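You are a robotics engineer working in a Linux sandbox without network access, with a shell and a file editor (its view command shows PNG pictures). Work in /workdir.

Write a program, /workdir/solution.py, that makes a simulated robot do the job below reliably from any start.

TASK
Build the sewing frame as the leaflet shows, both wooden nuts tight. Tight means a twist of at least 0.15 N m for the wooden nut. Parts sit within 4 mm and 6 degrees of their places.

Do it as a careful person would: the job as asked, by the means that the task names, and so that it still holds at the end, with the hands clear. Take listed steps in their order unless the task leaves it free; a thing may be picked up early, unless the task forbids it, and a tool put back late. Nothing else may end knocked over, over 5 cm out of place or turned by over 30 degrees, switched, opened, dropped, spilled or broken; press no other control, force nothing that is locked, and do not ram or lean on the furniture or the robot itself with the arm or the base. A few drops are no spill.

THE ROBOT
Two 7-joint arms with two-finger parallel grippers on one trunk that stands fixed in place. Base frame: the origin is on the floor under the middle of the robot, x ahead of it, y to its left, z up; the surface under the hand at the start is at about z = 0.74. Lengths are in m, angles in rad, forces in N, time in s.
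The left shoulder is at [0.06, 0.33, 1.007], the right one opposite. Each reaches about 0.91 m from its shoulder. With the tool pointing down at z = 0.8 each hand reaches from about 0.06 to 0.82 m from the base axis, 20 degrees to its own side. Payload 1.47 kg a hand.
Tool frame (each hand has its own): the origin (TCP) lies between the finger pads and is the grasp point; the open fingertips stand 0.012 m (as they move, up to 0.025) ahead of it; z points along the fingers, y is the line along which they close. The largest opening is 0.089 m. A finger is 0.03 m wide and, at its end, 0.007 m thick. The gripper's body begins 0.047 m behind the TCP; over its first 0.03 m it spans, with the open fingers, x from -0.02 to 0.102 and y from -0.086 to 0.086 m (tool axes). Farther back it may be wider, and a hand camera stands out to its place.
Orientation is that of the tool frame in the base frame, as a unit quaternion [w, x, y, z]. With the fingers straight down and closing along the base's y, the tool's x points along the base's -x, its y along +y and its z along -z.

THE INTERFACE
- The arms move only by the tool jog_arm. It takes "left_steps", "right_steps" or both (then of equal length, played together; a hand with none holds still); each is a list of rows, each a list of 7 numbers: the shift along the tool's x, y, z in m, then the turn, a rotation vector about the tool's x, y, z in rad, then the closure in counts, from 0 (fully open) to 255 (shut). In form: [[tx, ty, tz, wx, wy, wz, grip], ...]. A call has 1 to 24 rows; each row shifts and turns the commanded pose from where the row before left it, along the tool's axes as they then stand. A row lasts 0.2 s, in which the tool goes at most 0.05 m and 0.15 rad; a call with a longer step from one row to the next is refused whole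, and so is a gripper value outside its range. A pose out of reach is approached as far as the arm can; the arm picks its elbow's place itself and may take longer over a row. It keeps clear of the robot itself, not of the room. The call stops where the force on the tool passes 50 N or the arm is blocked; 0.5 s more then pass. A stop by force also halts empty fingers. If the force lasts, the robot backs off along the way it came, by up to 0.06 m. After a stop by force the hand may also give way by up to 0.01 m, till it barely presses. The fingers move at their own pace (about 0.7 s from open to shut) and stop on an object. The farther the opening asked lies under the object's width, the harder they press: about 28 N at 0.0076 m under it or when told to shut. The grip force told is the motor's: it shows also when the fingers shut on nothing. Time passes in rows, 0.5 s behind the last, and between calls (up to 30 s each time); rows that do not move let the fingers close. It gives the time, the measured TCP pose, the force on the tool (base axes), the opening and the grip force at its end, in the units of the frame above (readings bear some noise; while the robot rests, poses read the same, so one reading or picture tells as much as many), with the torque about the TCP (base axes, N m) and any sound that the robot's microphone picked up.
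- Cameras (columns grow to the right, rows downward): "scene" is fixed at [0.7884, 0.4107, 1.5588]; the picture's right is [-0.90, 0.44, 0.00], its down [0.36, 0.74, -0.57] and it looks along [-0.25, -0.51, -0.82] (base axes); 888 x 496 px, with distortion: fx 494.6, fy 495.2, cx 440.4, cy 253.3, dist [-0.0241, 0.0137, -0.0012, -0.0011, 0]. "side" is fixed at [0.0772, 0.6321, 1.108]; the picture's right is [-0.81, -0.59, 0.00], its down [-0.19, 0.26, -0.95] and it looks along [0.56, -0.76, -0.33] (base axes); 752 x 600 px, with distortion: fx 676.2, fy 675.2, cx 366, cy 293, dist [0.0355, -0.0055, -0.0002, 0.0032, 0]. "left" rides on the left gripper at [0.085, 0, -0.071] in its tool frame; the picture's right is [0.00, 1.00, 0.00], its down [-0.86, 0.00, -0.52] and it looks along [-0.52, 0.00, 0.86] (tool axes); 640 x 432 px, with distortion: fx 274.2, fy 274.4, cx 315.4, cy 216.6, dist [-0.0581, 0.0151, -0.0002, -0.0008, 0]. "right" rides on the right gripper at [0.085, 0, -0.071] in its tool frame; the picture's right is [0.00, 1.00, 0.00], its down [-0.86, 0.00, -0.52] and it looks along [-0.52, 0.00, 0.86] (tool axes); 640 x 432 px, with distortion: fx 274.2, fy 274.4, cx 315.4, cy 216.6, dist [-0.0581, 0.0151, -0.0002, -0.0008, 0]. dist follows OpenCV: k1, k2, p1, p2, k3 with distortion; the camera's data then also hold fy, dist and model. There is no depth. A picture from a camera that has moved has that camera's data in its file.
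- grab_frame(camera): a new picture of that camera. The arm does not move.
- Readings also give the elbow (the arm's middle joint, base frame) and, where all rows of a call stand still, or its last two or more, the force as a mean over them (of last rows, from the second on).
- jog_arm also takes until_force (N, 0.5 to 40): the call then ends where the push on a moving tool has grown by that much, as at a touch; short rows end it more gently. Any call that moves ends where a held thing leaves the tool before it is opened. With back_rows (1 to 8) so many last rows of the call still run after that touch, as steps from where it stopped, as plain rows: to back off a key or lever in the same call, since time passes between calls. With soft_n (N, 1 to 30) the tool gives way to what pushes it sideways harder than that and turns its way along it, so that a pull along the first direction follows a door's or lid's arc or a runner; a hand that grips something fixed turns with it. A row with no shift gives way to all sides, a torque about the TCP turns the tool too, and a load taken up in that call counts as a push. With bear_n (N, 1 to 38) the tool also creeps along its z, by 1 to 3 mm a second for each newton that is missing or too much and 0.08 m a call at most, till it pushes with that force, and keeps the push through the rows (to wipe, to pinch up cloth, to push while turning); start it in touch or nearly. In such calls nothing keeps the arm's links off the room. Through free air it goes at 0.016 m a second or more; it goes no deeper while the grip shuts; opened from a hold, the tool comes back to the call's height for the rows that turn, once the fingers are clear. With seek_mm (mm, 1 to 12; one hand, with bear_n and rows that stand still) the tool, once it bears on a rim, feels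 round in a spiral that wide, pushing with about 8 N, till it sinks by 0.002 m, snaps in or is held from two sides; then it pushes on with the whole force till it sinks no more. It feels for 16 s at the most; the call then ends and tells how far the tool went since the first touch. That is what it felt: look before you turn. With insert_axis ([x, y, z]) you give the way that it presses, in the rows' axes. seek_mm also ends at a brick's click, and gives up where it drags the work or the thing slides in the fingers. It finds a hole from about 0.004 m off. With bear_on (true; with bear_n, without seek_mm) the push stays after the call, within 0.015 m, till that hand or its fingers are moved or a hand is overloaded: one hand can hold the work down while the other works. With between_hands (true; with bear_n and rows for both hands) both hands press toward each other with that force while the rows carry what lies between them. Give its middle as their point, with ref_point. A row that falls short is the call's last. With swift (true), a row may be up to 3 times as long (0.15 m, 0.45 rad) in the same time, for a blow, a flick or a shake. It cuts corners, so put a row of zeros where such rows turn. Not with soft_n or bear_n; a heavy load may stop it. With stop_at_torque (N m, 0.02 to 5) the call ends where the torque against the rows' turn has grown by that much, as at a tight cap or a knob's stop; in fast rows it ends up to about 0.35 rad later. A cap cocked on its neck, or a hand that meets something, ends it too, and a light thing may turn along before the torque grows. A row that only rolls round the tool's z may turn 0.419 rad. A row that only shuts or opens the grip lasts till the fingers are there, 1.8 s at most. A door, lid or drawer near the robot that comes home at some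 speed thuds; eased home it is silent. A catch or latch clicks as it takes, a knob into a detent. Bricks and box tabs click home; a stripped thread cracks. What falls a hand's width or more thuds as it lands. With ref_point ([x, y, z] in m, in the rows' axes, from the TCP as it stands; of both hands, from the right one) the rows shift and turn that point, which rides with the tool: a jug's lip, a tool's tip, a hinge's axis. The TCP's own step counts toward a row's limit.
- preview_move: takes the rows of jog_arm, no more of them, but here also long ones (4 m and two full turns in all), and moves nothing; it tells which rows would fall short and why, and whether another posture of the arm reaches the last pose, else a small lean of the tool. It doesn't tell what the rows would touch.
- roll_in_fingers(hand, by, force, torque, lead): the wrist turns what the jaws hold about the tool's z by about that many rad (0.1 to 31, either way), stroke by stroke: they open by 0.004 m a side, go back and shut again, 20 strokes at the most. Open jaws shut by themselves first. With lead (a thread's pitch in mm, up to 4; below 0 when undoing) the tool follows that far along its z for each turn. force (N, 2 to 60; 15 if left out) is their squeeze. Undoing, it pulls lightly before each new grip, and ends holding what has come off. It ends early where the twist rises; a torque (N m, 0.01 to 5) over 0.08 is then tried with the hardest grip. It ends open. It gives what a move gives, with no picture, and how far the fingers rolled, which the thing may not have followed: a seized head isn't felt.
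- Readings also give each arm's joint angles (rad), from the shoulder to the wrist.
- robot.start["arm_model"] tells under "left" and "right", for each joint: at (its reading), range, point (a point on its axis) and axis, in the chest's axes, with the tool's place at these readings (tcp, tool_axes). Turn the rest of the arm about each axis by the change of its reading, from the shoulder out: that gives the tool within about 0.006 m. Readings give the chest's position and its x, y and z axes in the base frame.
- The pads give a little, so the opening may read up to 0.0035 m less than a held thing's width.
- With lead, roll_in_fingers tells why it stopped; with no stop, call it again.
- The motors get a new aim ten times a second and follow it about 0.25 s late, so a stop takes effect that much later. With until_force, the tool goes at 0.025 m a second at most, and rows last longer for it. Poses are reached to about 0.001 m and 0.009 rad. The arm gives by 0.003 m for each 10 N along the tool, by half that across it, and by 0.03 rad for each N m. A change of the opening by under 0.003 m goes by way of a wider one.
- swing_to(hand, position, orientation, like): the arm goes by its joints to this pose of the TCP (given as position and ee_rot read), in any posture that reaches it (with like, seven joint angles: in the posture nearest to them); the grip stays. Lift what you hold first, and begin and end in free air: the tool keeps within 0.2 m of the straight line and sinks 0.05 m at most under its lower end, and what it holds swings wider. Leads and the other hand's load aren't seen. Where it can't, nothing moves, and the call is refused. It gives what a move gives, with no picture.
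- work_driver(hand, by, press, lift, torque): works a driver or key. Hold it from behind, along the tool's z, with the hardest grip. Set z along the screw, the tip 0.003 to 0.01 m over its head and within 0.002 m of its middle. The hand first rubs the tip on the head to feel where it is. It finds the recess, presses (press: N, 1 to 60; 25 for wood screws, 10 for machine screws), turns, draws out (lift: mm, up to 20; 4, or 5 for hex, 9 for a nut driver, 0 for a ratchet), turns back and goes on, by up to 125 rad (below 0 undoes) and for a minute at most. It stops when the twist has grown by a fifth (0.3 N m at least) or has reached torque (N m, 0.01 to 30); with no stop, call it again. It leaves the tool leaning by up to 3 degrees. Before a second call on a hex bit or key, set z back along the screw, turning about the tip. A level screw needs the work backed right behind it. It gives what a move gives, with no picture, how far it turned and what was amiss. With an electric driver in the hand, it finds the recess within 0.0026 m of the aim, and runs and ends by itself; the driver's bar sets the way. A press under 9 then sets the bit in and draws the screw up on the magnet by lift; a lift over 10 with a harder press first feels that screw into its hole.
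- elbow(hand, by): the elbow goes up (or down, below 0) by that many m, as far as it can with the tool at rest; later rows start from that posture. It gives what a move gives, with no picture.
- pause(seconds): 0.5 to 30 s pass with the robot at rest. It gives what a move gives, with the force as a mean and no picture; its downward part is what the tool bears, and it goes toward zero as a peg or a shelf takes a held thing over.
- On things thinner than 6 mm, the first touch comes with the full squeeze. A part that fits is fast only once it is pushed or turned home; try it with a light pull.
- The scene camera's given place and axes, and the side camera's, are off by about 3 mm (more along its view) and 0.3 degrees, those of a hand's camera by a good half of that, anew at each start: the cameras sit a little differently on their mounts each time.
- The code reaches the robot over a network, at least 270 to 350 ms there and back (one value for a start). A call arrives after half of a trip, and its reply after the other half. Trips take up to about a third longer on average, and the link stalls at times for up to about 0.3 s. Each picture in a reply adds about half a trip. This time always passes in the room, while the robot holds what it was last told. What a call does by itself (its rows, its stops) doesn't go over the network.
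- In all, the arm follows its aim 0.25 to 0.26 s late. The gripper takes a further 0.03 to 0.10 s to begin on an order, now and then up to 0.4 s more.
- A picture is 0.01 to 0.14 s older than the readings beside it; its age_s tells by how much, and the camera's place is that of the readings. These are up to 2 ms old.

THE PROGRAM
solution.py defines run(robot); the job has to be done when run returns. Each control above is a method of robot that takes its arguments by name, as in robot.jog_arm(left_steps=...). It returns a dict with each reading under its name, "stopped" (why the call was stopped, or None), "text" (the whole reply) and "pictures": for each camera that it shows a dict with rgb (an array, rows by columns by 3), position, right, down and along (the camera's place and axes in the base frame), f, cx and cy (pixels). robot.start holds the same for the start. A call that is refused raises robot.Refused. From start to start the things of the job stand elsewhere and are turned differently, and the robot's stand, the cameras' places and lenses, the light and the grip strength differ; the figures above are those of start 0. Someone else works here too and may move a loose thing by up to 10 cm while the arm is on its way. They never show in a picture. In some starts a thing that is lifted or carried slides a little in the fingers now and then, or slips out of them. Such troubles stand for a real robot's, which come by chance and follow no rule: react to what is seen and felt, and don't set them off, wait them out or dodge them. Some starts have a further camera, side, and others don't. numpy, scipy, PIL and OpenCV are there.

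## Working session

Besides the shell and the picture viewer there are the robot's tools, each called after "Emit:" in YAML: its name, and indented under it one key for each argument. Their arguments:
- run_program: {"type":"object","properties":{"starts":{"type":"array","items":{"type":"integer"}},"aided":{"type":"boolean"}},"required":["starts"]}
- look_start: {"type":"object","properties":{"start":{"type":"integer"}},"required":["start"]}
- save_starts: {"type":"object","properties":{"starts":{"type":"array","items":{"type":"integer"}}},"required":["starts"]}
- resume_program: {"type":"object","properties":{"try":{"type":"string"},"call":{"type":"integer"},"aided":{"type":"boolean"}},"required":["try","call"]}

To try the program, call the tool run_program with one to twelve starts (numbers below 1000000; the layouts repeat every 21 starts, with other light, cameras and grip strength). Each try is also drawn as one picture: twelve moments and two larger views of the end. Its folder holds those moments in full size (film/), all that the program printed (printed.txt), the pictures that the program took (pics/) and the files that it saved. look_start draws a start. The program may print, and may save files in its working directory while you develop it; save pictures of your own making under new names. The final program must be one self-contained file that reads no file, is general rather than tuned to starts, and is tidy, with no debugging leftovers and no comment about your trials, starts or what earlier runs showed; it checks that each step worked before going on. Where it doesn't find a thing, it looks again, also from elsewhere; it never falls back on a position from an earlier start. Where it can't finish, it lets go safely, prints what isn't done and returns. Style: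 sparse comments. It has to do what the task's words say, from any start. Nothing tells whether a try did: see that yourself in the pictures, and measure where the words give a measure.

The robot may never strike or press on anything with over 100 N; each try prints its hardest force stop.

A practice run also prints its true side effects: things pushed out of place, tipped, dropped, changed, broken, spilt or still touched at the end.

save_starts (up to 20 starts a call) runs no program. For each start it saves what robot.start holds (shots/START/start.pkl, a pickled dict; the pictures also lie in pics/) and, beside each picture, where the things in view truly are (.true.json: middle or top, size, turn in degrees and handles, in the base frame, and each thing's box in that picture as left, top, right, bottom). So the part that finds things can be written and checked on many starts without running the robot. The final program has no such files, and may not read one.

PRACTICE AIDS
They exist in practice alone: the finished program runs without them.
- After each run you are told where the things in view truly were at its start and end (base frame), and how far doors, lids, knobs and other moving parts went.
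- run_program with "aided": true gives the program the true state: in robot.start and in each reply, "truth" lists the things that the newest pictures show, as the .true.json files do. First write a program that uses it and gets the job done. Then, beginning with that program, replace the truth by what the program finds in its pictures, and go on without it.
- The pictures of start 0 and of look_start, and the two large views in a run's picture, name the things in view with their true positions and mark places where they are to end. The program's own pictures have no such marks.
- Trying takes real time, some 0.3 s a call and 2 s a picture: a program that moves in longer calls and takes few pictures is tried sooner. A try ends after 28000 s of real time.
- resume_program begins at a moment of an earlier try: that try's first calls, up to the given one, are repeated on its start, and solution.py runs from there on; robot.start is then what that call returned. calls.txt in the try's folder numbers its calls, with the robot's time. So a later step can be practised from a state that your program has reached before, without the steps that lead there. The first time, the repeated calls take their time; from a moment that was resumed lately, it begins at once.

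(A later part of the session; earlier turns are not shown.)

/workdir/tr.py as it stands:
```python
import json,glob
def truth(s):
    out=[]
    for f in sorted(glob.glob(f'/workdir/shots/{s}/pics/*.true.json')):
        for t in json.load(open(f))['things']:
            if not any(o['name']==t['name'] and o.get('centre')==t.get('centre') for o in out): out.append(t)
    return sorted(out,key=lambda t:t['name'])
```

```bash
cd /workdir; python3 -c "
from tr import *
names=set()
for s in range(21):
    T=truth(s)
    r=f'{s}: '
    last=None
    for t in T:
        if 'size' not in t:
            print('   NOSIZE',t); continue
        names.add((t['name'],tuple(t['size'])))
        n=t['name']
        if n in('miniature book',): continue
        if n=='sewing key' and last==n: continue
        if n!=last: r+=' | '+n.split()[-1][:4].upper() if n.split()[-1]!='block' else ' | '+n[0].upper()+'B'
        last=n
        r+=' (%d,%d,%d%s)'%(t['centre'][0]*1000,t['centre'][1]*1000,t['yaw'],(' T%d z%d'%(t['tilt'],t['centre'][2]*1000) if t['tilt'] else ''))
    print(r)
print(names)
"
```

```text
0:  | PEG (731,-83,-124) (569,-325,-122) (588,-202,84 T7 z770) | CROS (493,-23,-88) | BED (610,-20,-89) | STRI (421,46,93) | PB (552,-238,-84) | KEY (443,-250,-84) | UPRI (752,-16,-149) (779,228,9) | UB (645,185,-90) | NUT (474,167,-144) (460,244,35)
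1:  | PEG (667,-260,-174 T1 z771) (655,-363,81) (512,-245,48) | CROS (504,-81,-86) | BED (640,-71,-96) | STRI (448,-153,-85) | PB (585,-290,-90) | KEY (475,-290,-90) | UPRI (494,227,176) (646,201,-25) | UB (645,135,-90) | NUT (480,139,175) (432,-4,132)
2:  | PEG (616,-316,-75) (320,-164,-98) (242,-145,143) | CROS (308,4,-89) | BED (424,-24,-88) | LEAF (685,-18,-90) | STRI (224,72,-80) | PB (356,-260,-86) | KEY (247,-267,-86) | UPRI (540,49,-9) (555,301,-103) | UB (445,185,-90) | NUT (286,272,164) (302,183,-75)
   NOSIZE {'name': 'cover of the sketches book', 'centre': [0.408, -0.715, 0.771], 'moves': 'turns', 'axis': [0.0, -1.0, 0.0], 'pivot': [0.336, -0.715, 0.772], 'now': -0.0, 'shut_open': [0.0, 178.0]}
3:  | PEG (554,-255,-72) (544,-419,-2) (582,-395,-179) | CROS (614,-110,-92) | BED (715,-130,-90) | STRI (530,-136,-90) | NOTE (406,-715,0 T90 z764) | PB (685,-340,-90) | KEY (575,-340,-90) | UPRI (829,-77,46) (588,101,162) | NUT (552,31,124) (559,199,125)
4:  | PEG (417,-209,-8) (764,-312,-156) (720,-326,57) | CROS (497,-63,-94) | BED (616,-47,-91) | STRI (448,28,89) | PB (537,-263,-91) | KEY (427,-260,-91) | UPRI (759,-98,-94) (758,191,-66) | UB (645,185,-90) | NUT (454,237,-47) (734,69,-15)
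5:  | PEG (789,-104,-45) (589,-382,129) (806,-229,138) | CROS (548,-80,-90) | BED (651,-90,-89) | STRI (474,-140,-88) | PB (602,-300,-79) | KEY (494,-321,-79) | UPRI (727,217,-80) (496,222,-48) | UB (695,135,-90) | NUT (564,130,-30) (486,26,-41)
6:  | PEG (479,-210,25) (591,-342,-18) (869,-311,31) | CROS (533,-82,-91) | BED (651,-79,-91) | STRI (490,-80,-90) | PB (637,-283,-92) | KEY (527,-280,-92) | UPRI (510,143,129) (809,158,-147) | NUT (583,194,-4) (528,262,55)
7:  | PEG (539,-44,96) (729,-197,-112) (491,-364,163) | CROS (495,-124,-90) | BED (635,-78,-91) | STRI (421,5,-99) | PB (571,-305,-89) | KEY (461,-307,-89) | UPRI (744,66,-136) (684,219,-142) | UB (645,135,-90) | NUT (437,146,-97) (512,59,-83)
8:  | PEG (472,-284,37) (412,-197,46) (803,-337,61) | CROS (502,-113,-93) | BED (612,-140,-93) | STRI (433,-79,-81) | PB (560,-355,-85) | KEY (450,-364,-85) | UPRI (732,7,105) (698,213,41) | UB (645,85,-90) | NUT (509,87,146) (437,90,-43)
9:  | PEG (333,-289,64) (657,-92,-9) (600,-277,-165 T5 z770) | CROS (395,-40,-88) | BED (517,-27,-94) | STRI (337,-28,-94) | PB (513,-265,-76) | KEY (406,-291,-76) | UPRI (387,185,66) (369,271,-55) | UB (545,185,-90) | NUT (326,100,-138) (644,74,-164)
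   NOSIZE {'name': 'cover of the sketches book', 'centre': [0.408, -0.615, 0.771], 'moves': 'turns', 'axis': [0.0, -1.0, 0.0], 'pivot': [0.336, -0.615, 0.772], 'now': -0.0, 'shut_open': [0.0, 178.0]}
   NOSIZE {'name': 'endpaper sheet', 'centre': [0.11, -0.615, 1.06], 'corners': [[0.215, -0.689, 1.06], [0.215, -0.541, 1.06], [0.005, -0.541, 1.06], [0.005, -0.689, 1.06]], 'top_z': 1.061}
10:  | PEG (564,-227,-131) (839,77,-94) (519,-279,-33) | CROS (596,-37,-92) | BED (705,-22,-88) | STRI (548,-28,-88) | NOTE (406,-615,0 T90 z764) | KEY (617,-230,-91) | UPRI (810,119,8) (839,209,57) | NUT (542,256,-10) (627,235,23)
11:  | PEG (607,-281,-50) (495,-293,-49) (253,-290,176) | CROS (293,-9,-95) | BED (420,-21,-84) | STRI (226,-20,-78) | PB (439,-217,-88) | KEY (329,-222,-88) | UPRI (550,89,-154) (607,244,27) | UB (445,185,-90) | NUT (321,205,-42) (238,273,-129)
12:  | PEG (606,-245,44) (820,-110,-91) (503,-131,20) | CROS (606,-35,-93) | BED (711,-96,-89) | STRI (544,-150,-97) | PB (643,-316,-96) | KEY (534,-304,-96) | UPRI (574,231,9) (613,176,44) | NUT (835,-46,86) (532,-5,143)
13:  | PEG (796,-310,-154) (719,-39,158) (718,-127,42) | CROS (496,-55,-87) | BED (605,-40,-91) | STRI (430,-85,-104) | PB (602,-272,-89) | KEY (492,-275,-89) | UPRI (438,35,85) (726,102,53) | UB (645,185,-90) | NUT (445,309,97) (485,163,-105)
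   NOSIZE {'name': 'brown mailer right inner wall', 'centre': [0.585, 0.419, 0.741], 'handles': [[0.585, 0.398, 0.741]], 'moves': 'turns', 'axis': [-1.0, 0.0, 0.0], 'pivot': [0.585, 0.447, 0.741], 'now': -0.0, 'shut_open': [90.0, 0.0], 'box': [455, 212, 512, 266]}
14:  | PEG (495,-161,37) (666,-302,94) (596,-307,-111) | CROS (532,31,89) | BED (655,-11,-90) | STRI (476,-43,-85) | KEY (525,-240,-90) | UPRI (784,49,-159) (796,120,28) | UB (695,185,-90) | NUT (512,272,-115) (476,87,0)
15:  | PEG (324,-314,-110) (214,-286,-142) (507,-101,112) | CROS (284,-32,-90) | BED (411,-48,-91) | LEAF (678,-62,-92) | STRI (235,-106,90) | PB (395,-246,-83) | KEY (286,-259,-83) | UPRI (534,101,12) (247,187,32) | UB (445,185,-90) | NUT (293,288,-165) (331,197,9)
16:  | PEG (732,-61,21) (730,-157,-128) (725,46,-175) | CROS (485,-40,-93) | BED (603,-5,-89) | STRI (417,-73,-88) | PB (545,-237,-91) | KEY (435,-236,-91) | UPRI (707,266,-140) (630,249,94) | UB (645,185,-90) | NUT (433,154,-9) (501,184,-137)
17:  | PEG (693,-291,8) (612,-128,61) (322,-149,-163) | CROS (395,55,-92) | BED (511,-12,-92) | STRI (330,-9,104) | PB (510,-239,-82) | KEY (401,-254,-82) | UPRI (643,282,34) (643,89,-16) | UB (545,185,-90) | NUT (331,156,121) (322,288,148)
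18:  | PEG (800,-363,-41) (515,-363,49) (495,-238,-125) | CROS (484,-73,-92) | BED (643,-88,-102) | STRI (421,-61,-97) | PB (608,-301,-89) | KEY (498,-303,-89) | UPRI (453,214,11) (471,111,-165) | UB (645,135,-90) | NUT (691,253,12) (519,172,-137)
   NOSIZE {'name': 'brown mailer right inner wall', 'centre': [0.585, 0.369, 0.741], 'handles': [[0.585, 0.348, 0.741]], 'moves': 'turns', 'axis': [-1.0, 0.0, 0.0], 'pivot': [0.585, 0.397, 0.741], 'now': -0.0, 'shut_open': [90.0, 0.0], 'box': [423, 197, 473, 249]}
19:  | PEG (695,-239,-171) (792,-131,22) (630,-247,85) | CROS (583,-97,-87) | BED (692,-61,-90) | STRI (469,-163,-92) | KEY (532,-348,-82) | UPRI (797,-65,-72) (584,104,-110) | UB (695,135,-90) | NUT (525,132,166) (541,293,162)
20:  | PEG (635,-117,-46) (316,-169,-100) (380,-323,-81) | CROS (394,-15,-92) | BED (522,-59,-90) | STRI (320,-35,-92) | PB (442,-245,-90) | KEY (332,-246,-90) | UPRI (581,105,-124 T105 z768) (423,199,-86) | UB (543,172,-89) | NUT (375,269,67) (653,146,-10)
{('cord peg', (0.016, 0.016, 0.046)), ('gate strip', (0.16, 0.014, 0.022)), ('crossbar', (0.274, 0.03, 0.016)), ('frame bed', (0.28, 0.13, 0.03)), ('upright', (0.03, 0.03, 0.176)), ('wooden nut', (0.04, 0.038, 0.014)), ('frame leaflet', (0.42, 0.193, 0.265)), ('sewing key', (0.026, 0.005, 0.038)), ('notebook', (0.016, 0.148, 0.21)), ('miniature book', (0.052, 0.074, 0.018)), ('upright block', (0.06, 0.14, 0.03)), ('peg block', (0.052, 0.27, 0.034))}
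```

View /workdir/v/all1.png

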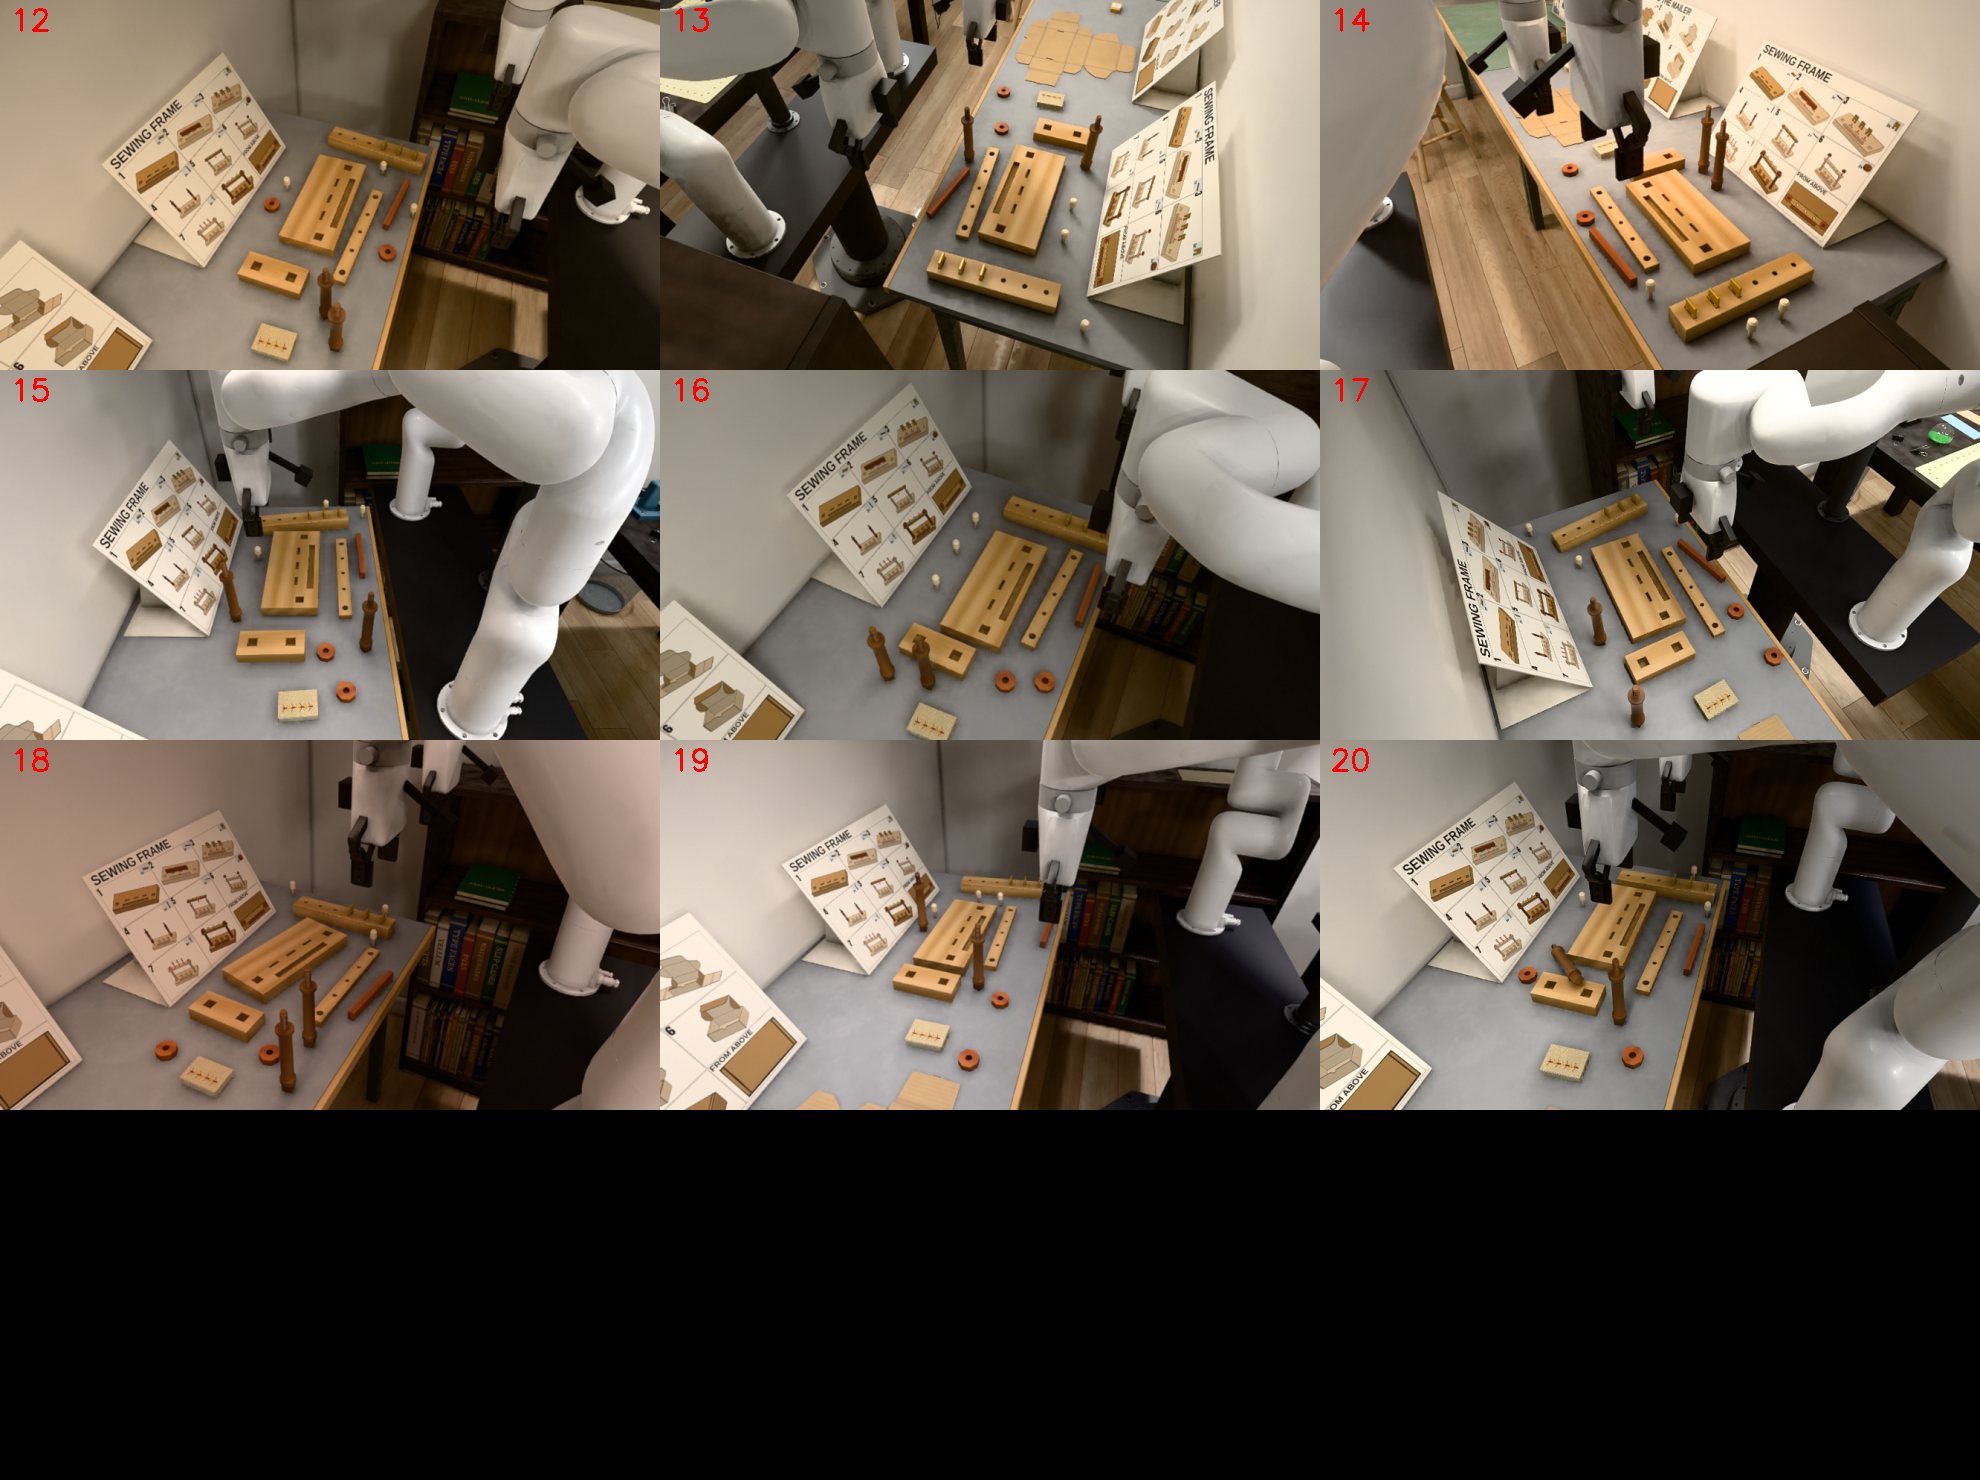

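```bash
cd /workdir; python3 -c "
from tr import *
for s in (0,21,1,22,9,30):
    print(s,[(t['centre'],t['tilt']) for t in truth(s) if t['name'] in('cord peg','frame bed')])
import pickle
print([s for s in range(40) if 'side' not in pickle.load(open(f'shots/{s}/start.pkl','rb'))['pictures']])
"
cat > lib0.py <<'E'
import numpy as np, time, pickle
from scipy.spatial.transform import Rotation as Rot
def quat2R(q): return Rot.from_quat([q[1],q[2],q[3],q[0]]).as_matrix()
def rz(a): return Rot.from_rotvec([0,0,a]).as_matrix()
DOWN=np.array([[-1.,0,0],[0,1,0],[0,0,-1]])
def down(yaw=0,pitch=0,roll=0):
    return rz(yaw)@Rot.from_rotvec([0,-pitch,0]).as_matrix()@Rot.from_rotvec([roll,0,0]).as_matrix()@DOWN
class B:
    def __init__(s,robot):
        s.r=robot; s.last=robot.start; s.g={'left':0,'right':0}; s.n=0; s.log=[]
    def pose(s,h): return np.array(s.last[h+'_position']),quat2R(s.last[h+'_ee_rot'])
    def rows(s,h,p1,R1,step=0.04,rstep=0.14,g=None):
        p0,R0=s.pose(h)
        if g is not None: s.g[h]=g
        w=Rot.from_matrix(R0.T@R1).as_rotvec()
        n=int(max(1,np.ceil(np.linalg.norm(p1-p0)/step),np.ceil(np.linalg.norm(w)/rstep)))
        out=[];R=R0
        for i in range(n):
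            out.append([*(R.T@(p1-p0)/n),*(w/n),s.g[h]]); R=R@Rot.from_rotvec(w/n).as_matrix()
        return [[float(x) for x in r] for r in out]
    def move(s,h,p1,R1=None,step=0.04,g=None,**kw):
        if R1 is None: R1=s.pose(h)[1]
        rows=s.rows(h,np.array(p1,float),R1,step,g=g)
        for i in range(0,len(rows),24):
            t=time.time()
            s.last=s.r.jog_arm(**{h+'_steps':rows[i:i+24]},**kw)
            p,R=s.pose(h)
            print('move',h,'err',np.round((p-p1)*1000,1),np.round(Rot.from_matrix(R@R1.T).as_rotvec(),4),'F',s.last[h+'_force'],'M',s.last[h+'_moment'],'w',s.last[h+'_gripper_width'],s.last[h+'_grip_force'],s.last['stopped'],'t',s.last['t'],'pics',list(s.last.get('pictures',{})),round(time.time()-t,1))
            if s.last['stopped']: break
        return s.last
    def pic(s,h,tag=''):
        t=time.time()
        r=s.r.grab_frame(camera=h)
        s.log.append(dict(tag=tag,hand=h,pic=r['pictures'][h],last={k:v for k,v in s.last.items() if k!='pictures'},truth=r.get('truth')))
        print('pic',tag,round(time.time()-t,1),[k for k in r])
        return r
    def save(s): pickle.dump(s.log,open('log.pkl','wb'))
E
cat > exp1.py <<'E'
def run(robot):
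    b=B(robot)
    r=b.move('left',[0.45,0.25,1.1],down())
    print(r['text'])
    r=b.move('right',[0.5,-0.25,1.05],down())
    b.pic('right','a')
    b.move('right',[0.6,-0.05,1.05],down())
    b.move('right',[0.66,-0.05,1.02],down(0,0.3))
    b.pic('right','leaflet')
    b.move('right',[0.56,-0.02,1.0],down())
    b.move('right',[0.58,-0.02,0.86],down())
    b.pic('right','bed')
    b.move('right',[0.58,-0.02,0.80],down())
    b.pic('right','bed2')
    b.move('right',[0.58,-0.02,0.88],down())
    b.move('right',[0.487,-0.245,0.88],down())
    b.move('right',[0.443,-0.25,0.83],down())
    b.pic('right','key')
    b.move('right',[0.569,-0.325,0.85],down())
    b.move('right',[0.569,-0.325,0.79],down())
    b.pic('right','peg')
    b.move('right',[0.569,-0.325,0.85],down())
    b.move('right',[0.588,-0.202,0.85],down(-1.3))
    b.move('right',[0.588,-0.202,0.815],down(-1.3))
    b.pic('right','peg2')
    b.move('right',[0.5,-0.3,1.0],down())
    b.move('left',[0.474,0.167,0.79],down())
    b.pic('left','nut')
    b.move('left',[0.474,0.167,1.0],down())
    b.move('left',[0.72,0.228,0.98],down())
    b.move('left',[0.72,0.228,0.90],down())
    b.pic('left','upr')
    b.move('left',[0.72,0.228,0.81],down(0,0.4))
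    b.pic('left','upr2')
    print(robot.preview_move(left_steps=[[-0.4,0,0,0,0,0,0]]))
    b.save()
E
cat lib0.py exp1.py > solution.py
```

```text
0 [([0.731, -0.083, 0.763], 0), ([0.569, -0.325, 0.763], 0), ([0.588, -0.202, 0.77], 7), ([0.61, -0.02, 0.755], 0)]
21 [([0.731, -0.083, 0.763], 0), ([0.569, -0.325, 0.763], 0), ([0.588, -0.202, 0.77], 7), ([0.61, -0.02, 0.755], 0)]
1 [([0.667, -0.26, 0.771], 1), ([0.655, -0.363, 0.763], 0), ([0.512, -0.245, 0.763], 0), ([0.64, -0.071, 0.755], 0)]
22 [([0.667, -0.26, 0.771], 1), ([0.655, -0.363, 0.763], 0), ([0.512, -0.245, 0.763], 0), ([0.64, -0.071, 0.755], 0)]
9 [([0.333, -0.289, 0.763], 0), ([0.657, -0.092, 0.763], 0), ([0.6, -0.277, 0.77], 5), ([0.517, -0.027, 0.755], 0)]
30 [([0.333, -0.289, 0.763], 0), ([0.657, -0.092, 0.763], 0), ([0.6, -0.277, 0.77], 5), ([0.517, -0.027, 0.755], 0)]
[]
```

Emit:
run_program:
  starts: [0]
  aided: true

```text
start 0: the program ran to its end; ended at 43 s after 32 calls; force stops 0; side effects: pressed on bookcase with the arm or base; picture: runs/004_start0/film.png
truly, at the start (base frame, m): frame bed middle [0.61, -0.02, 0.755], turned -89.0 degrees; upright middle [0.752, -0.016, 0.828], turned -149.0 degrees; upright middle [0.779, 0.228, 0.828], turned 9.0 degrees; crossbar middle [0.493, -0.023, 0.748], turned -88.0 degrees; gate strip middle [0.421, 0.046, 0.751], turned 93.0 degrees; sewing key middle [0.443, -0.25, 0.777], turned -84.0 degrees; cord peg middle [0.731, -0.083, 0.763], turned -124.0 degrees; sewing key middle [0.487, -0.245, 0.777], turned -84.0 degrees; cord peg middle [0.569, -0.325, 0.763], turned -122.0 degrees; sewing key middle [0.53, -0.241, 0.777], turned -84.0 degrees; cord peg middle [0.588, -0.202, 0.77], turned 84.0 degrees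; wooden nut middle [0.474, 0.167, 0.747], turned -144.0 degrees; wooden nut middle [0.46, 0.244, 0.747], turned 35.0 degrees; peg block middle [0.552, -0.238, 0.757], turned -84.0 degrees; upright block middle [0.645, 0.185, 0.755], turned -90.0 degrees; miniature book middle [0.585, 0.315, 0.749], turned -87.0 degrees
truly, at the end (base frame, m): frame bed middle [0.61, -0.02, 0.755], turned -89.0 degrees; upright middle [0.752, -0.016, 0.828], turned -149.0 degrees; upright middle [0.779, 0.228, 0.828], turned 9.0 degrees; crossbar middle [0.493, -0.023, 0.748], turned -88.0 degrees; gate strip middle [0.421, 0.046, 0.751], turned 93.0 degrees; sewing key middle [0.443, -0.25, 0.777], turned -84.0 degrees; cord peg middle [0.731, -0.083, 0.763], turned -124.0 degrees; sewing key middle [0.487, -0.245, 0.777], turned -84.0 degrees; cord peg middle [0.569, -0.325, 0.763], turned -122.0 degrees; sewing key middle [0.53, -0.241, 0.777], turned -84.0 degrees; cord peg middle [0.588, -0.202, 0.77], turned 84.0 degrees; wooden nut middle [0.474, 0.167, 0.747], turned -144.0 degrees; wooden nut middle [0.46, 0.244, 0.747], turned 35.0 degrees; upright block middle [0.645, 0.185, 0.755], turned -90.0 degrees; peg block middle [0.552, -0.238, 0.757], turned -84.0 degrees; miniature book middle [0.585, 0.315, 0.749], turned -87.0 degrees
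242 m and 0.0 rad; no clear posture reaches the last pose from here)', 'left hand would fall short': 'row 1 (row 1: the arm is stretched; short by 0.242 m and 0.0 rad; no clear posture reaches the last pose from here)', 'truth': [{'name': 'frame bed', 'centre': [0.61, -0.02, 0.755], 'size': [0.28, 0.13, 0.03], 'yaw': -89.0, 'tilt': 0, 'foot_top_z': [0.74, 0.77]}, {'name': 'upright', 'centre': [0.752, -0.016, 0.828], 'size': [0.03, 0.03, 0.176], 'yaw': -149.0, 'tilt': 0, 'foot_top_z': [0.74, 0.916]}, {'name': 'upright', 'centre': [0.779, 0.228, 0.828], 'size': [0.03, 0.03, 0.176], 'yaw': 9.0, 'tilt': 0, 'foot_top_z': [0.74, 0.916]}, {'name': 'crossbar', 'centre': [0.493, -0.023, 0.748], 'size': [0.274, 0.03, 0.016], 'yaw': -88.0, 'tilt': 0, 'foot_top_z': [0.74, 0.756]}, {'name': 'gate strip', 'centre': [0.421, 0.046, 0.751], 'size': [0.16, 0.014, 0.022], 'yaw': 93.0, 'tilt': 0, 'foot_top_z': [0.74, 0.762]}, {'name': 'sewing key', 'centre': [0.443, -0.25, 0.777], 'size': [0.026, 0.005, 0.038], 'yaw': -84.0, 'tilt': 0, 'foot_top_z': [0.758, 0.796]}, {'name': 'cord peg', 'centre': [0.731, -0.083, 0.763], 'size': [0.016, 0.016, 0.046], 'yaw': -124.0, 'tilt': 0, 'foot_top_z': [0.74, 0.786]}, {'name': 'sewing key', 'centre': [0.487, -0.245, 0.777], 'size': [0.026, 0.005, 0.038], 'yaw': -84.0, 'tilt': 0, 'foot_top_z': [0.758, 0.796]}, {'name': 'cord peg', 'centre': [0.569, -0.325, 0.763], 'size': [0.016, 0.016, 0.046], 'yaw': -122.0, 'tilt': 0, 'foot_top_z': [0.74, 0.786]}, {'name': 'sewing key', 'centre': [0.53, -0.241, 0.777], 'size': [0.026, 0.005, 0.038], 'yaw': -84.0, 'tilt': 0, 'foot_top_z': [0.758, 0.796]}, {'name': 'cord peg', 'centre': [0.588, -0.202, 0.77], 'size': [0.016, 0.016, 0.046], 'yaw': 84.0, 'tilt': 7, 'foot_top_z': [0.746, 0.794]}, {'name': 'wooden nut', 'centre':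 [0.474, 0.167, 0.747], 'size': [0.04, 0.038, 0.014], 'yaw': -144.0, 'tilt': 0, 'foot_top_z': [0.74, 0.754]}, {'name': 'wooden nut', 'centre': [0.46, 0.244, 0.747], 'size': [0.04, 0.038, 0.014], 'yaw': 35.0, 'tilt': 0, 'foot_top_z': [0.74, 0.754]}, {'name': 'upright block', 'centre': [0.645, 0.185, 0.755], 'size': [0.06, 0.14, 0.03], 'yaw': -90.0, 'tilt': 0, 'foot_top_z': [0.74, 0.77]}, {'name': 'peg block', 'centre': [0.552, -0.238, 0.757], 'size': [0.052, 0.27, 0.034], 'yaw': -84.0, 'tilt': 0, 'foot_top_z': [0.74, 0.774]}, {'name': 'miniature book', 'centre': [0.585, 0.315, 0.749], 'size': [0.052, 0.074, 0.018], 'yaw': -87.0, 'tilt': 0, 'foot_top_z': [0.74, 0.758]}], 'pictures': {}}
```

```bash
cd /workdir/runs/004_start0; ls . pics film; cut -c1-330 printed.txt | head -90; cut -c1-200 calls.txt | head
```

```text
.:
calls.txt
film
film.png
log.pkl
pics
printed.txt
solution.py

film:
00_0s.png
01_6s.png
02_6s.png
03_12s.png
04_17s.png
05_23s.png
06_23s.png
07_29s.png
08_35s.png
09_42s.png
10_42s.png
11_43s.png

pics:
000_left.json
000_left.png
000_right.json
000_right.png
000_scene.json
000_scene.png
000_side.json
000_side.png
003_right.json
003_right.png
007_right.json
007_right.png
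011_right.json
011_right.png
013_right.json
013_right.png
018_right.json
018_right.png
021_right.json
021_right.png
026_right.json
026_right.png
030_left.json
030_left.png
035_left.json
035_left.png
038_left.json
038_left.png
move left err [-0.1  0.1 -1.3] [-0.002  0.     0.   ] F [0.2, -0.4, -0.8] M [-0.01, 0.04, 0.01] w 0.0889 0.0 None t 1.5 pics [] 1.3
t: 1.5
left_position: [0.4499, 0.2501, 1.0987]
left_ee_rot: [0.0, 0.0, 1.0, -0.001]
left_force: [0.2, -0.4, -0.8]
left_moment: [-0.01, 0.04, 0.01]
left_gripper_width: 0.0889
left_grip_force: 0.0
left_joint angles: [0.62, -0.288, -0.349, 1.939, -0.096, 1.473, -2.85]
left_elbow: [0.0423, 0.3626, 1.3042]
right_position: [0.4484, -0.2565, 1.026]
right_ee_rot: [0.0, 0.001, 1.0, 0.0]
right_force: [-0.2, 0.0, 0.3]
right_moment: [0.01, 0.01, 0.01]
right_gripper_width: 0.0886
right_grip_force: 0.1
right_joint angles: [1.642, -0.824, -1.052, 2.107, -0.691, 1.536, -2.34]
right_elbow: [0.1207, -0.5221, 1.2254]
left joints allow a turn about the tool's z of: [0.175, -6.109]
chest position: [-0.0001, -0.0002, 1.0071]
chest axes: [[1.0, 0.0, 0.0], [0.0, 1.0, 0.0001], [0.0, -0.0001, 1.0]]
move right err [0.  0.5 0.5] [ 0.     0.002 -0.002] F [-0.4, 0.6, 0.0] M [-0.01, 0.0, -0.03] w 0.0886 0.0 None t 2.8 pics [] 1.1
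pic a 2.0 ['stopped', 'text', 'taken', 'truth', 'pictures']
move right err [-2.3  0.2 -1.1] [0.    0.002 0.   ] F [-0.6, -0.2, -0.4] M [0.02, 0.02, 0.03] w 0.0886 0.1 None t 5.7 pics [] 2.1
move right err [ 0.7 -0.8  1. ] [ 0.0014 -0.0033  0.0043] F [-0.8, 0.6, 0.1] M [-0.02, 0.01, 0.02] w 0.0886 0.1 None t 7.5 pics [] 2.3
pic leaflet 1.7 ['stopped', 'text', 'taken', 'truth', 'pictures']
move right err [0.8 0.7 0.9] [ 0.    -0.006 -0.006] F [-0.9, -0.2, 0.2] M [-0.01, -0.03, 0.0] w 0.0886 0.0 None t 9.5 pics [] 1.6
move right err [-0.6 -0.3 -1. ] [-0.002  0.006  0.004] F [0.5, 0.1, -0.7] M [0.01, 0.03, -0.01] w 0.0886 0.1 None t 11.4 pics [] 1.9
pic bed 2.3 ['stopped', 'text', 'taken', 'truth', 'pictures']
move right err [-0.6  0.1 -0.3] [-0.002  0.006  0.006] F [-0.6, -0.1, 0.0] M [-0.01, 0.0, 0.01] w 0.0886 0.0 None t 13.3 pics [] 1.3
pic bed2 1.8 ['stopped', 'text', 'taken', 'truth', 'pictures']
move right err [ 0.1 -0.9 -0.7] [ 0.002 -0.008 -0.004] F [-1.0, -0.4, 0.4] M [0.01, 0.04, 0.04] w 0.0886 0.1 None t 15.3 pics [] 1.6
move right err [ 46.3 119.   -0.2] [ 0.    -0.014  0.   ] F [0.0, -0.7, 0.1] M [0.01, 0.01, 0.01] w 0.0886 0.2 stopped in row 5 (right hand): the arm was blocked; the commanded pose is now the measured one t 17.1 pics [] 1.9
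move right err [ 87.3 124.4  50. ] [-0.002 -0.016 -0.002] F [-0.6, 0.6, 0.2] M [0.0, -0.04, 0.01] w 0.0886 0.1 stopped in row 2 (right hand): the arm was blocked (upper arm on something outside); the commanded pose is now the measured one t 18.2 pics [] 1.9
pic key 1.6 ['stopped', 'text', 'taken', 'truth', 'pictures']
move right err [-39.  196.3  29.4] [-0.004 -0.014  0.004] F [0.5, 0.4, -0.6] M [-0.03, 0.01, 0.01] w 0.0886 0.1 stopped in row 2 (right hand): the arm was blocked (upper arm on something outside); the commanded pose is now the measured one t 19.9 pics [] 1.4
move right err [-39.4 194.2  86.8] [-0.008 -0.014  0.01 ] F [0.2, -0.2, -0.2] M [-0.01, -0.01, 0.02] w 0.0886 0.0 stopped in row 2 (right hand): the arm was blocked (upper arm on something outside); the commanded pose is now the measured one t 21.0 pics [] 1.3
pic peg 3.2 ['stopped', 'text', 'taken', 'truth', 'pictures']
move right err [-40.2 193.8  26.4] [-0.008 -0.014  0.018] F [-0.2, 0.2, -1.1] M [-0.01, -0.03, -0.01] w 0.0886 0.1 stopped in row 2 (right hand): the arm was blocked (upper arm on something outside); the commanded pose is now the measured one t 24.2 pics [] 1.6
move right err [-60.1  71.1  26.4] [-0.0164 -0.0038  1.308 ] F [0.0, 0.8, -0.3] M [-0.01, 0.03, 0.0] w 0.0886 0.1 stopped in row 1 (right hand): the arm was blocked (upper arm on something outside); the commanded pose is now the measured one t 25.8 pics [] 1.6
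move right err [-58.9  68.8  59.6] [-0.021  -0.0029  1.266 ] F [0.7, -0.4, 0.0] M [-0.02, -0.01, 0.0] w 0.0886 0.0 stopped in row 2 (right hand): the arm was blocked (upper arm on something outside); the commanded pose is now the measured one t 27.0 pics [] 1.3
pic peg2 1.8 ['stopped', 'text', 'taken', 'truth', 'pictures']
move right err [  26.9  160.7 -119.4] [-0.014 -0.016 -0.034] F [-0.4, 0.1, 0.7] M [0.01, 0.0, -0.02] w 0.0886 0.0 stopped in row 2 (right hand): the arm was blocked; the commanded pose is now the measured one t 28.8 pics [] 1.5
move left err [-0.1  0.7  0.9] [0.    0.002 0.   ] F [0.5, -0.8, 0.6] M [0.02, 0.01, -0.02] w 0.0889 0.1 None t 31.4 pics [] 3.4
pic nut 1.9 ['stopped', 'text', 'taken', 'truth', 'pictures']
move left err [ 0.1 -2.4 -1.2] [0. 0. 0.] F [-0.2, -1.7, 0.4] M [0.03, -0.02, 0.03] w 0.0889 0.0 None t 34.9 pics [] 3.0
move left err [-0.5  0.6  0.3] [-0.002  0.     0.   ] F [1.0, -0.6, 1.1] M [0.0, 0.02, 0.0] w 0.0889 0.6 None t 37.2 pics [] 3.6
move left err [ 0.4  1.5 -0.5] [0. 0. 0.] F [0.0, 0.2, 0.4] M [-0.02, 0.01, 0.0] w 0.0889 0.0 None t 39.6 pics [] 2.5
pic upr 2.2 ['stopped', 'text', 'taken', 'truth', 'pictures']
move left err [-0.3 -0.6 -0.1] [ 0.0043 -0.0007 -0.0012] F [0.2, 0.0, -0.5] M [-0.05, -0.02, 0.02] w 0.0889 0.1 None t 41.8 pics [] 1.8
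pic upr2 2.6 ['stopped', 'text', 'taken', 'truth', 'pictures']
{'stopped': None, 'text': 'left hand would fall short: row 1 (row 1: the arm is stretched; short by 0.242 m and 0.0 rad; no clear posture reaches the last pose from here)', 'left hand would fall short': 'row 1 (row 1: the arm is stretched; short by 0.242 m and 0.0 rad; no clear posture reaches the last pose from here)', 'truth':
1 1.5 s jog_arm
2 2.8 s jog_arm
3 3.3 s grab_frame
4 5.7 s jog_arm
5 7.5 s jog_arm
6 7.9 s grab_frame
7 9.5 s jog_arm
8 11.4 s jog_arm
9 11.7 s grab_frame
10 13.3 s jog_arm
```

View /workdir/runs/004_start0/film.png

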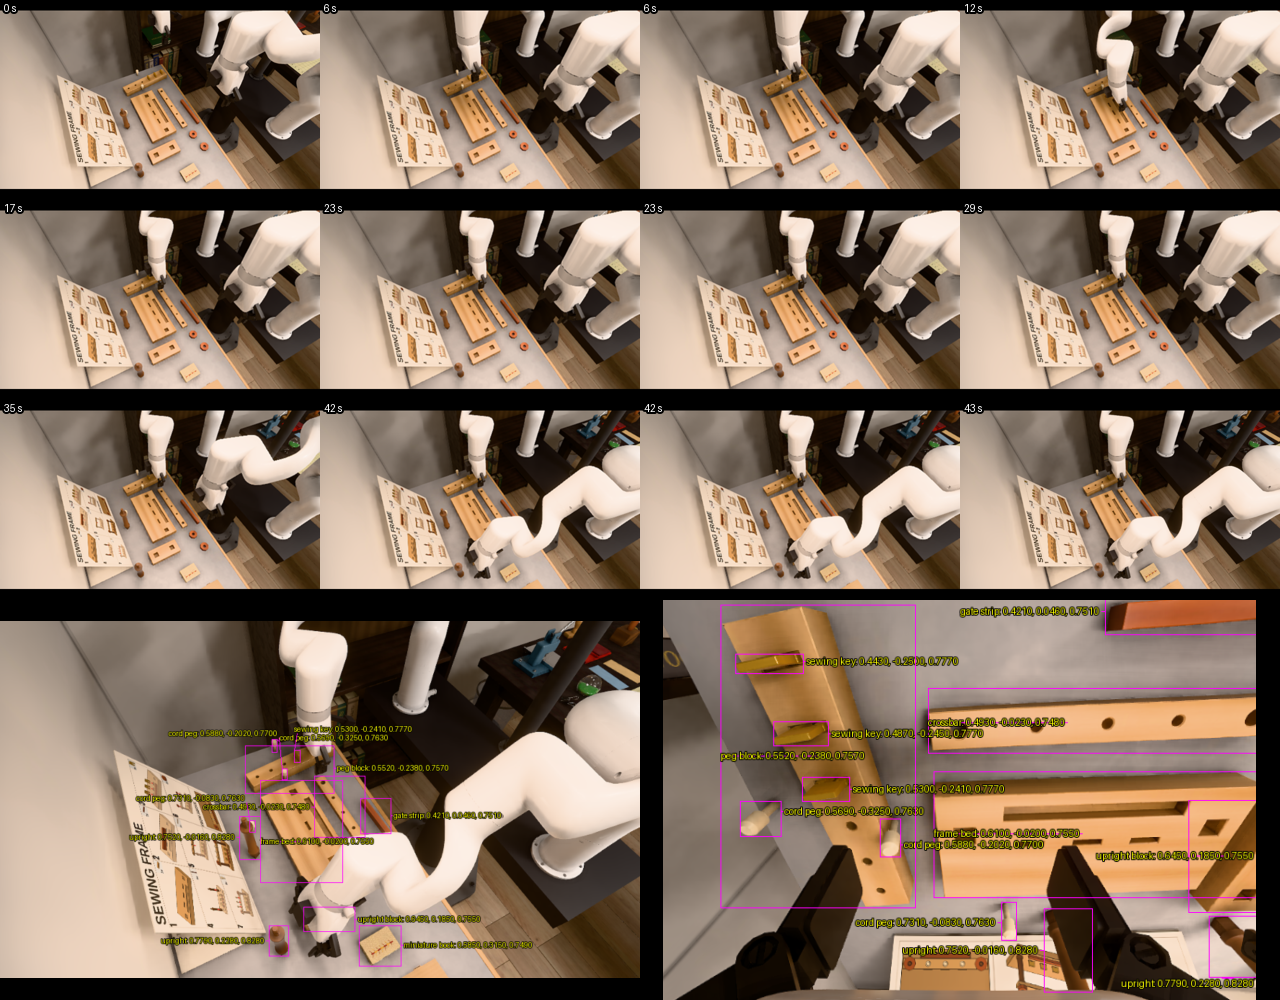

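```bash
cd /workdir/runs/004_start0; python3 -c "
import cv2,numpy as np
L=[cv2.imread(f'pics/{n}.png') for n in ['007_right','011_right','013_right','030_left','035_left','038_left']]
L=[cv2.resize(x,None,fx=1.5,fy=1.5,interpolation=cv2.INTER_CUBIC) for x in L]
cv2.imwrite('/workdir/v/a.png',np.vstack([np.hstack(L[i*2:i*2+2]) for i in range(3)]))
import pickle
for e in pickle.load(open('log.pkl','rb')):
    print(e['tag'],e['last']['right_position'],e['last']['right_joint angles'],e['last']['right_elbow'])
"
```

```text
a [0.5, -0.2495, 1.0505] [1.827, -0.707, -1.223, 1.873, -0.656, 1.559, -2.428] [0.149, -0.4877, 1.2384]
leaflet [0.6607, -0.0508, 1.021] [2.848, -0.787, -1.89, 1.332, -0.977, 1.332, -2.225] [0.2832, -0.3445, 1.2029]
bed [0.5794, -0.0203, 0.859] [2.878, -0.958, -1.963, 1.525, -0.908, 1.283, -2.108] [0.315, -0.3497, 1.1595]
bed2 [0.5794, -0.0199, 0.7997] [2.904, -1.025, -2.046, 1.562, -0.965, 1.178, -2.082] [0.3261, -0.3461, 1.1402]
key [0.5303, -0.1256, 0.88] [2.389, -0.77, -1.751, 1.96, -0.852, 1.166, -2.157] [0.2488, -0.4361, 1.2093]
peg [0.5296, -0.1308, 0.8768] [2.374, -0.771, -1.747, 1.972, -0.859, 1.162, -2.171] [0.2468, -0.4357, 1.2119]
peg2 [0.5291, -0.1332, 0.8746] [2.379, -0.764, -1.758, 1.974, -0.857, 1.161, -2.128] [0.2482, -0.4393, 1.2121]
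nut [0.5272, -0.1397, 0.8814] [2.346, -0.754, -1.733, 1.984, -0.848, 1.169, -2.14] [0.2427, -0.4443, 1.2172]
upr [0.527, -0.1399, 0.881] [2.344, -0.754, -1.731, 1.988, -0.848, 1.169, -2.142] [0.2402, -0.442, 1.2125]
upr2 [0.527, -0.1399, 0.881] [2.344, -0.754, -1.731, 1.988, -0.848, 1.169, -2.142] [0.2402, -0.442, 1.2125]
```

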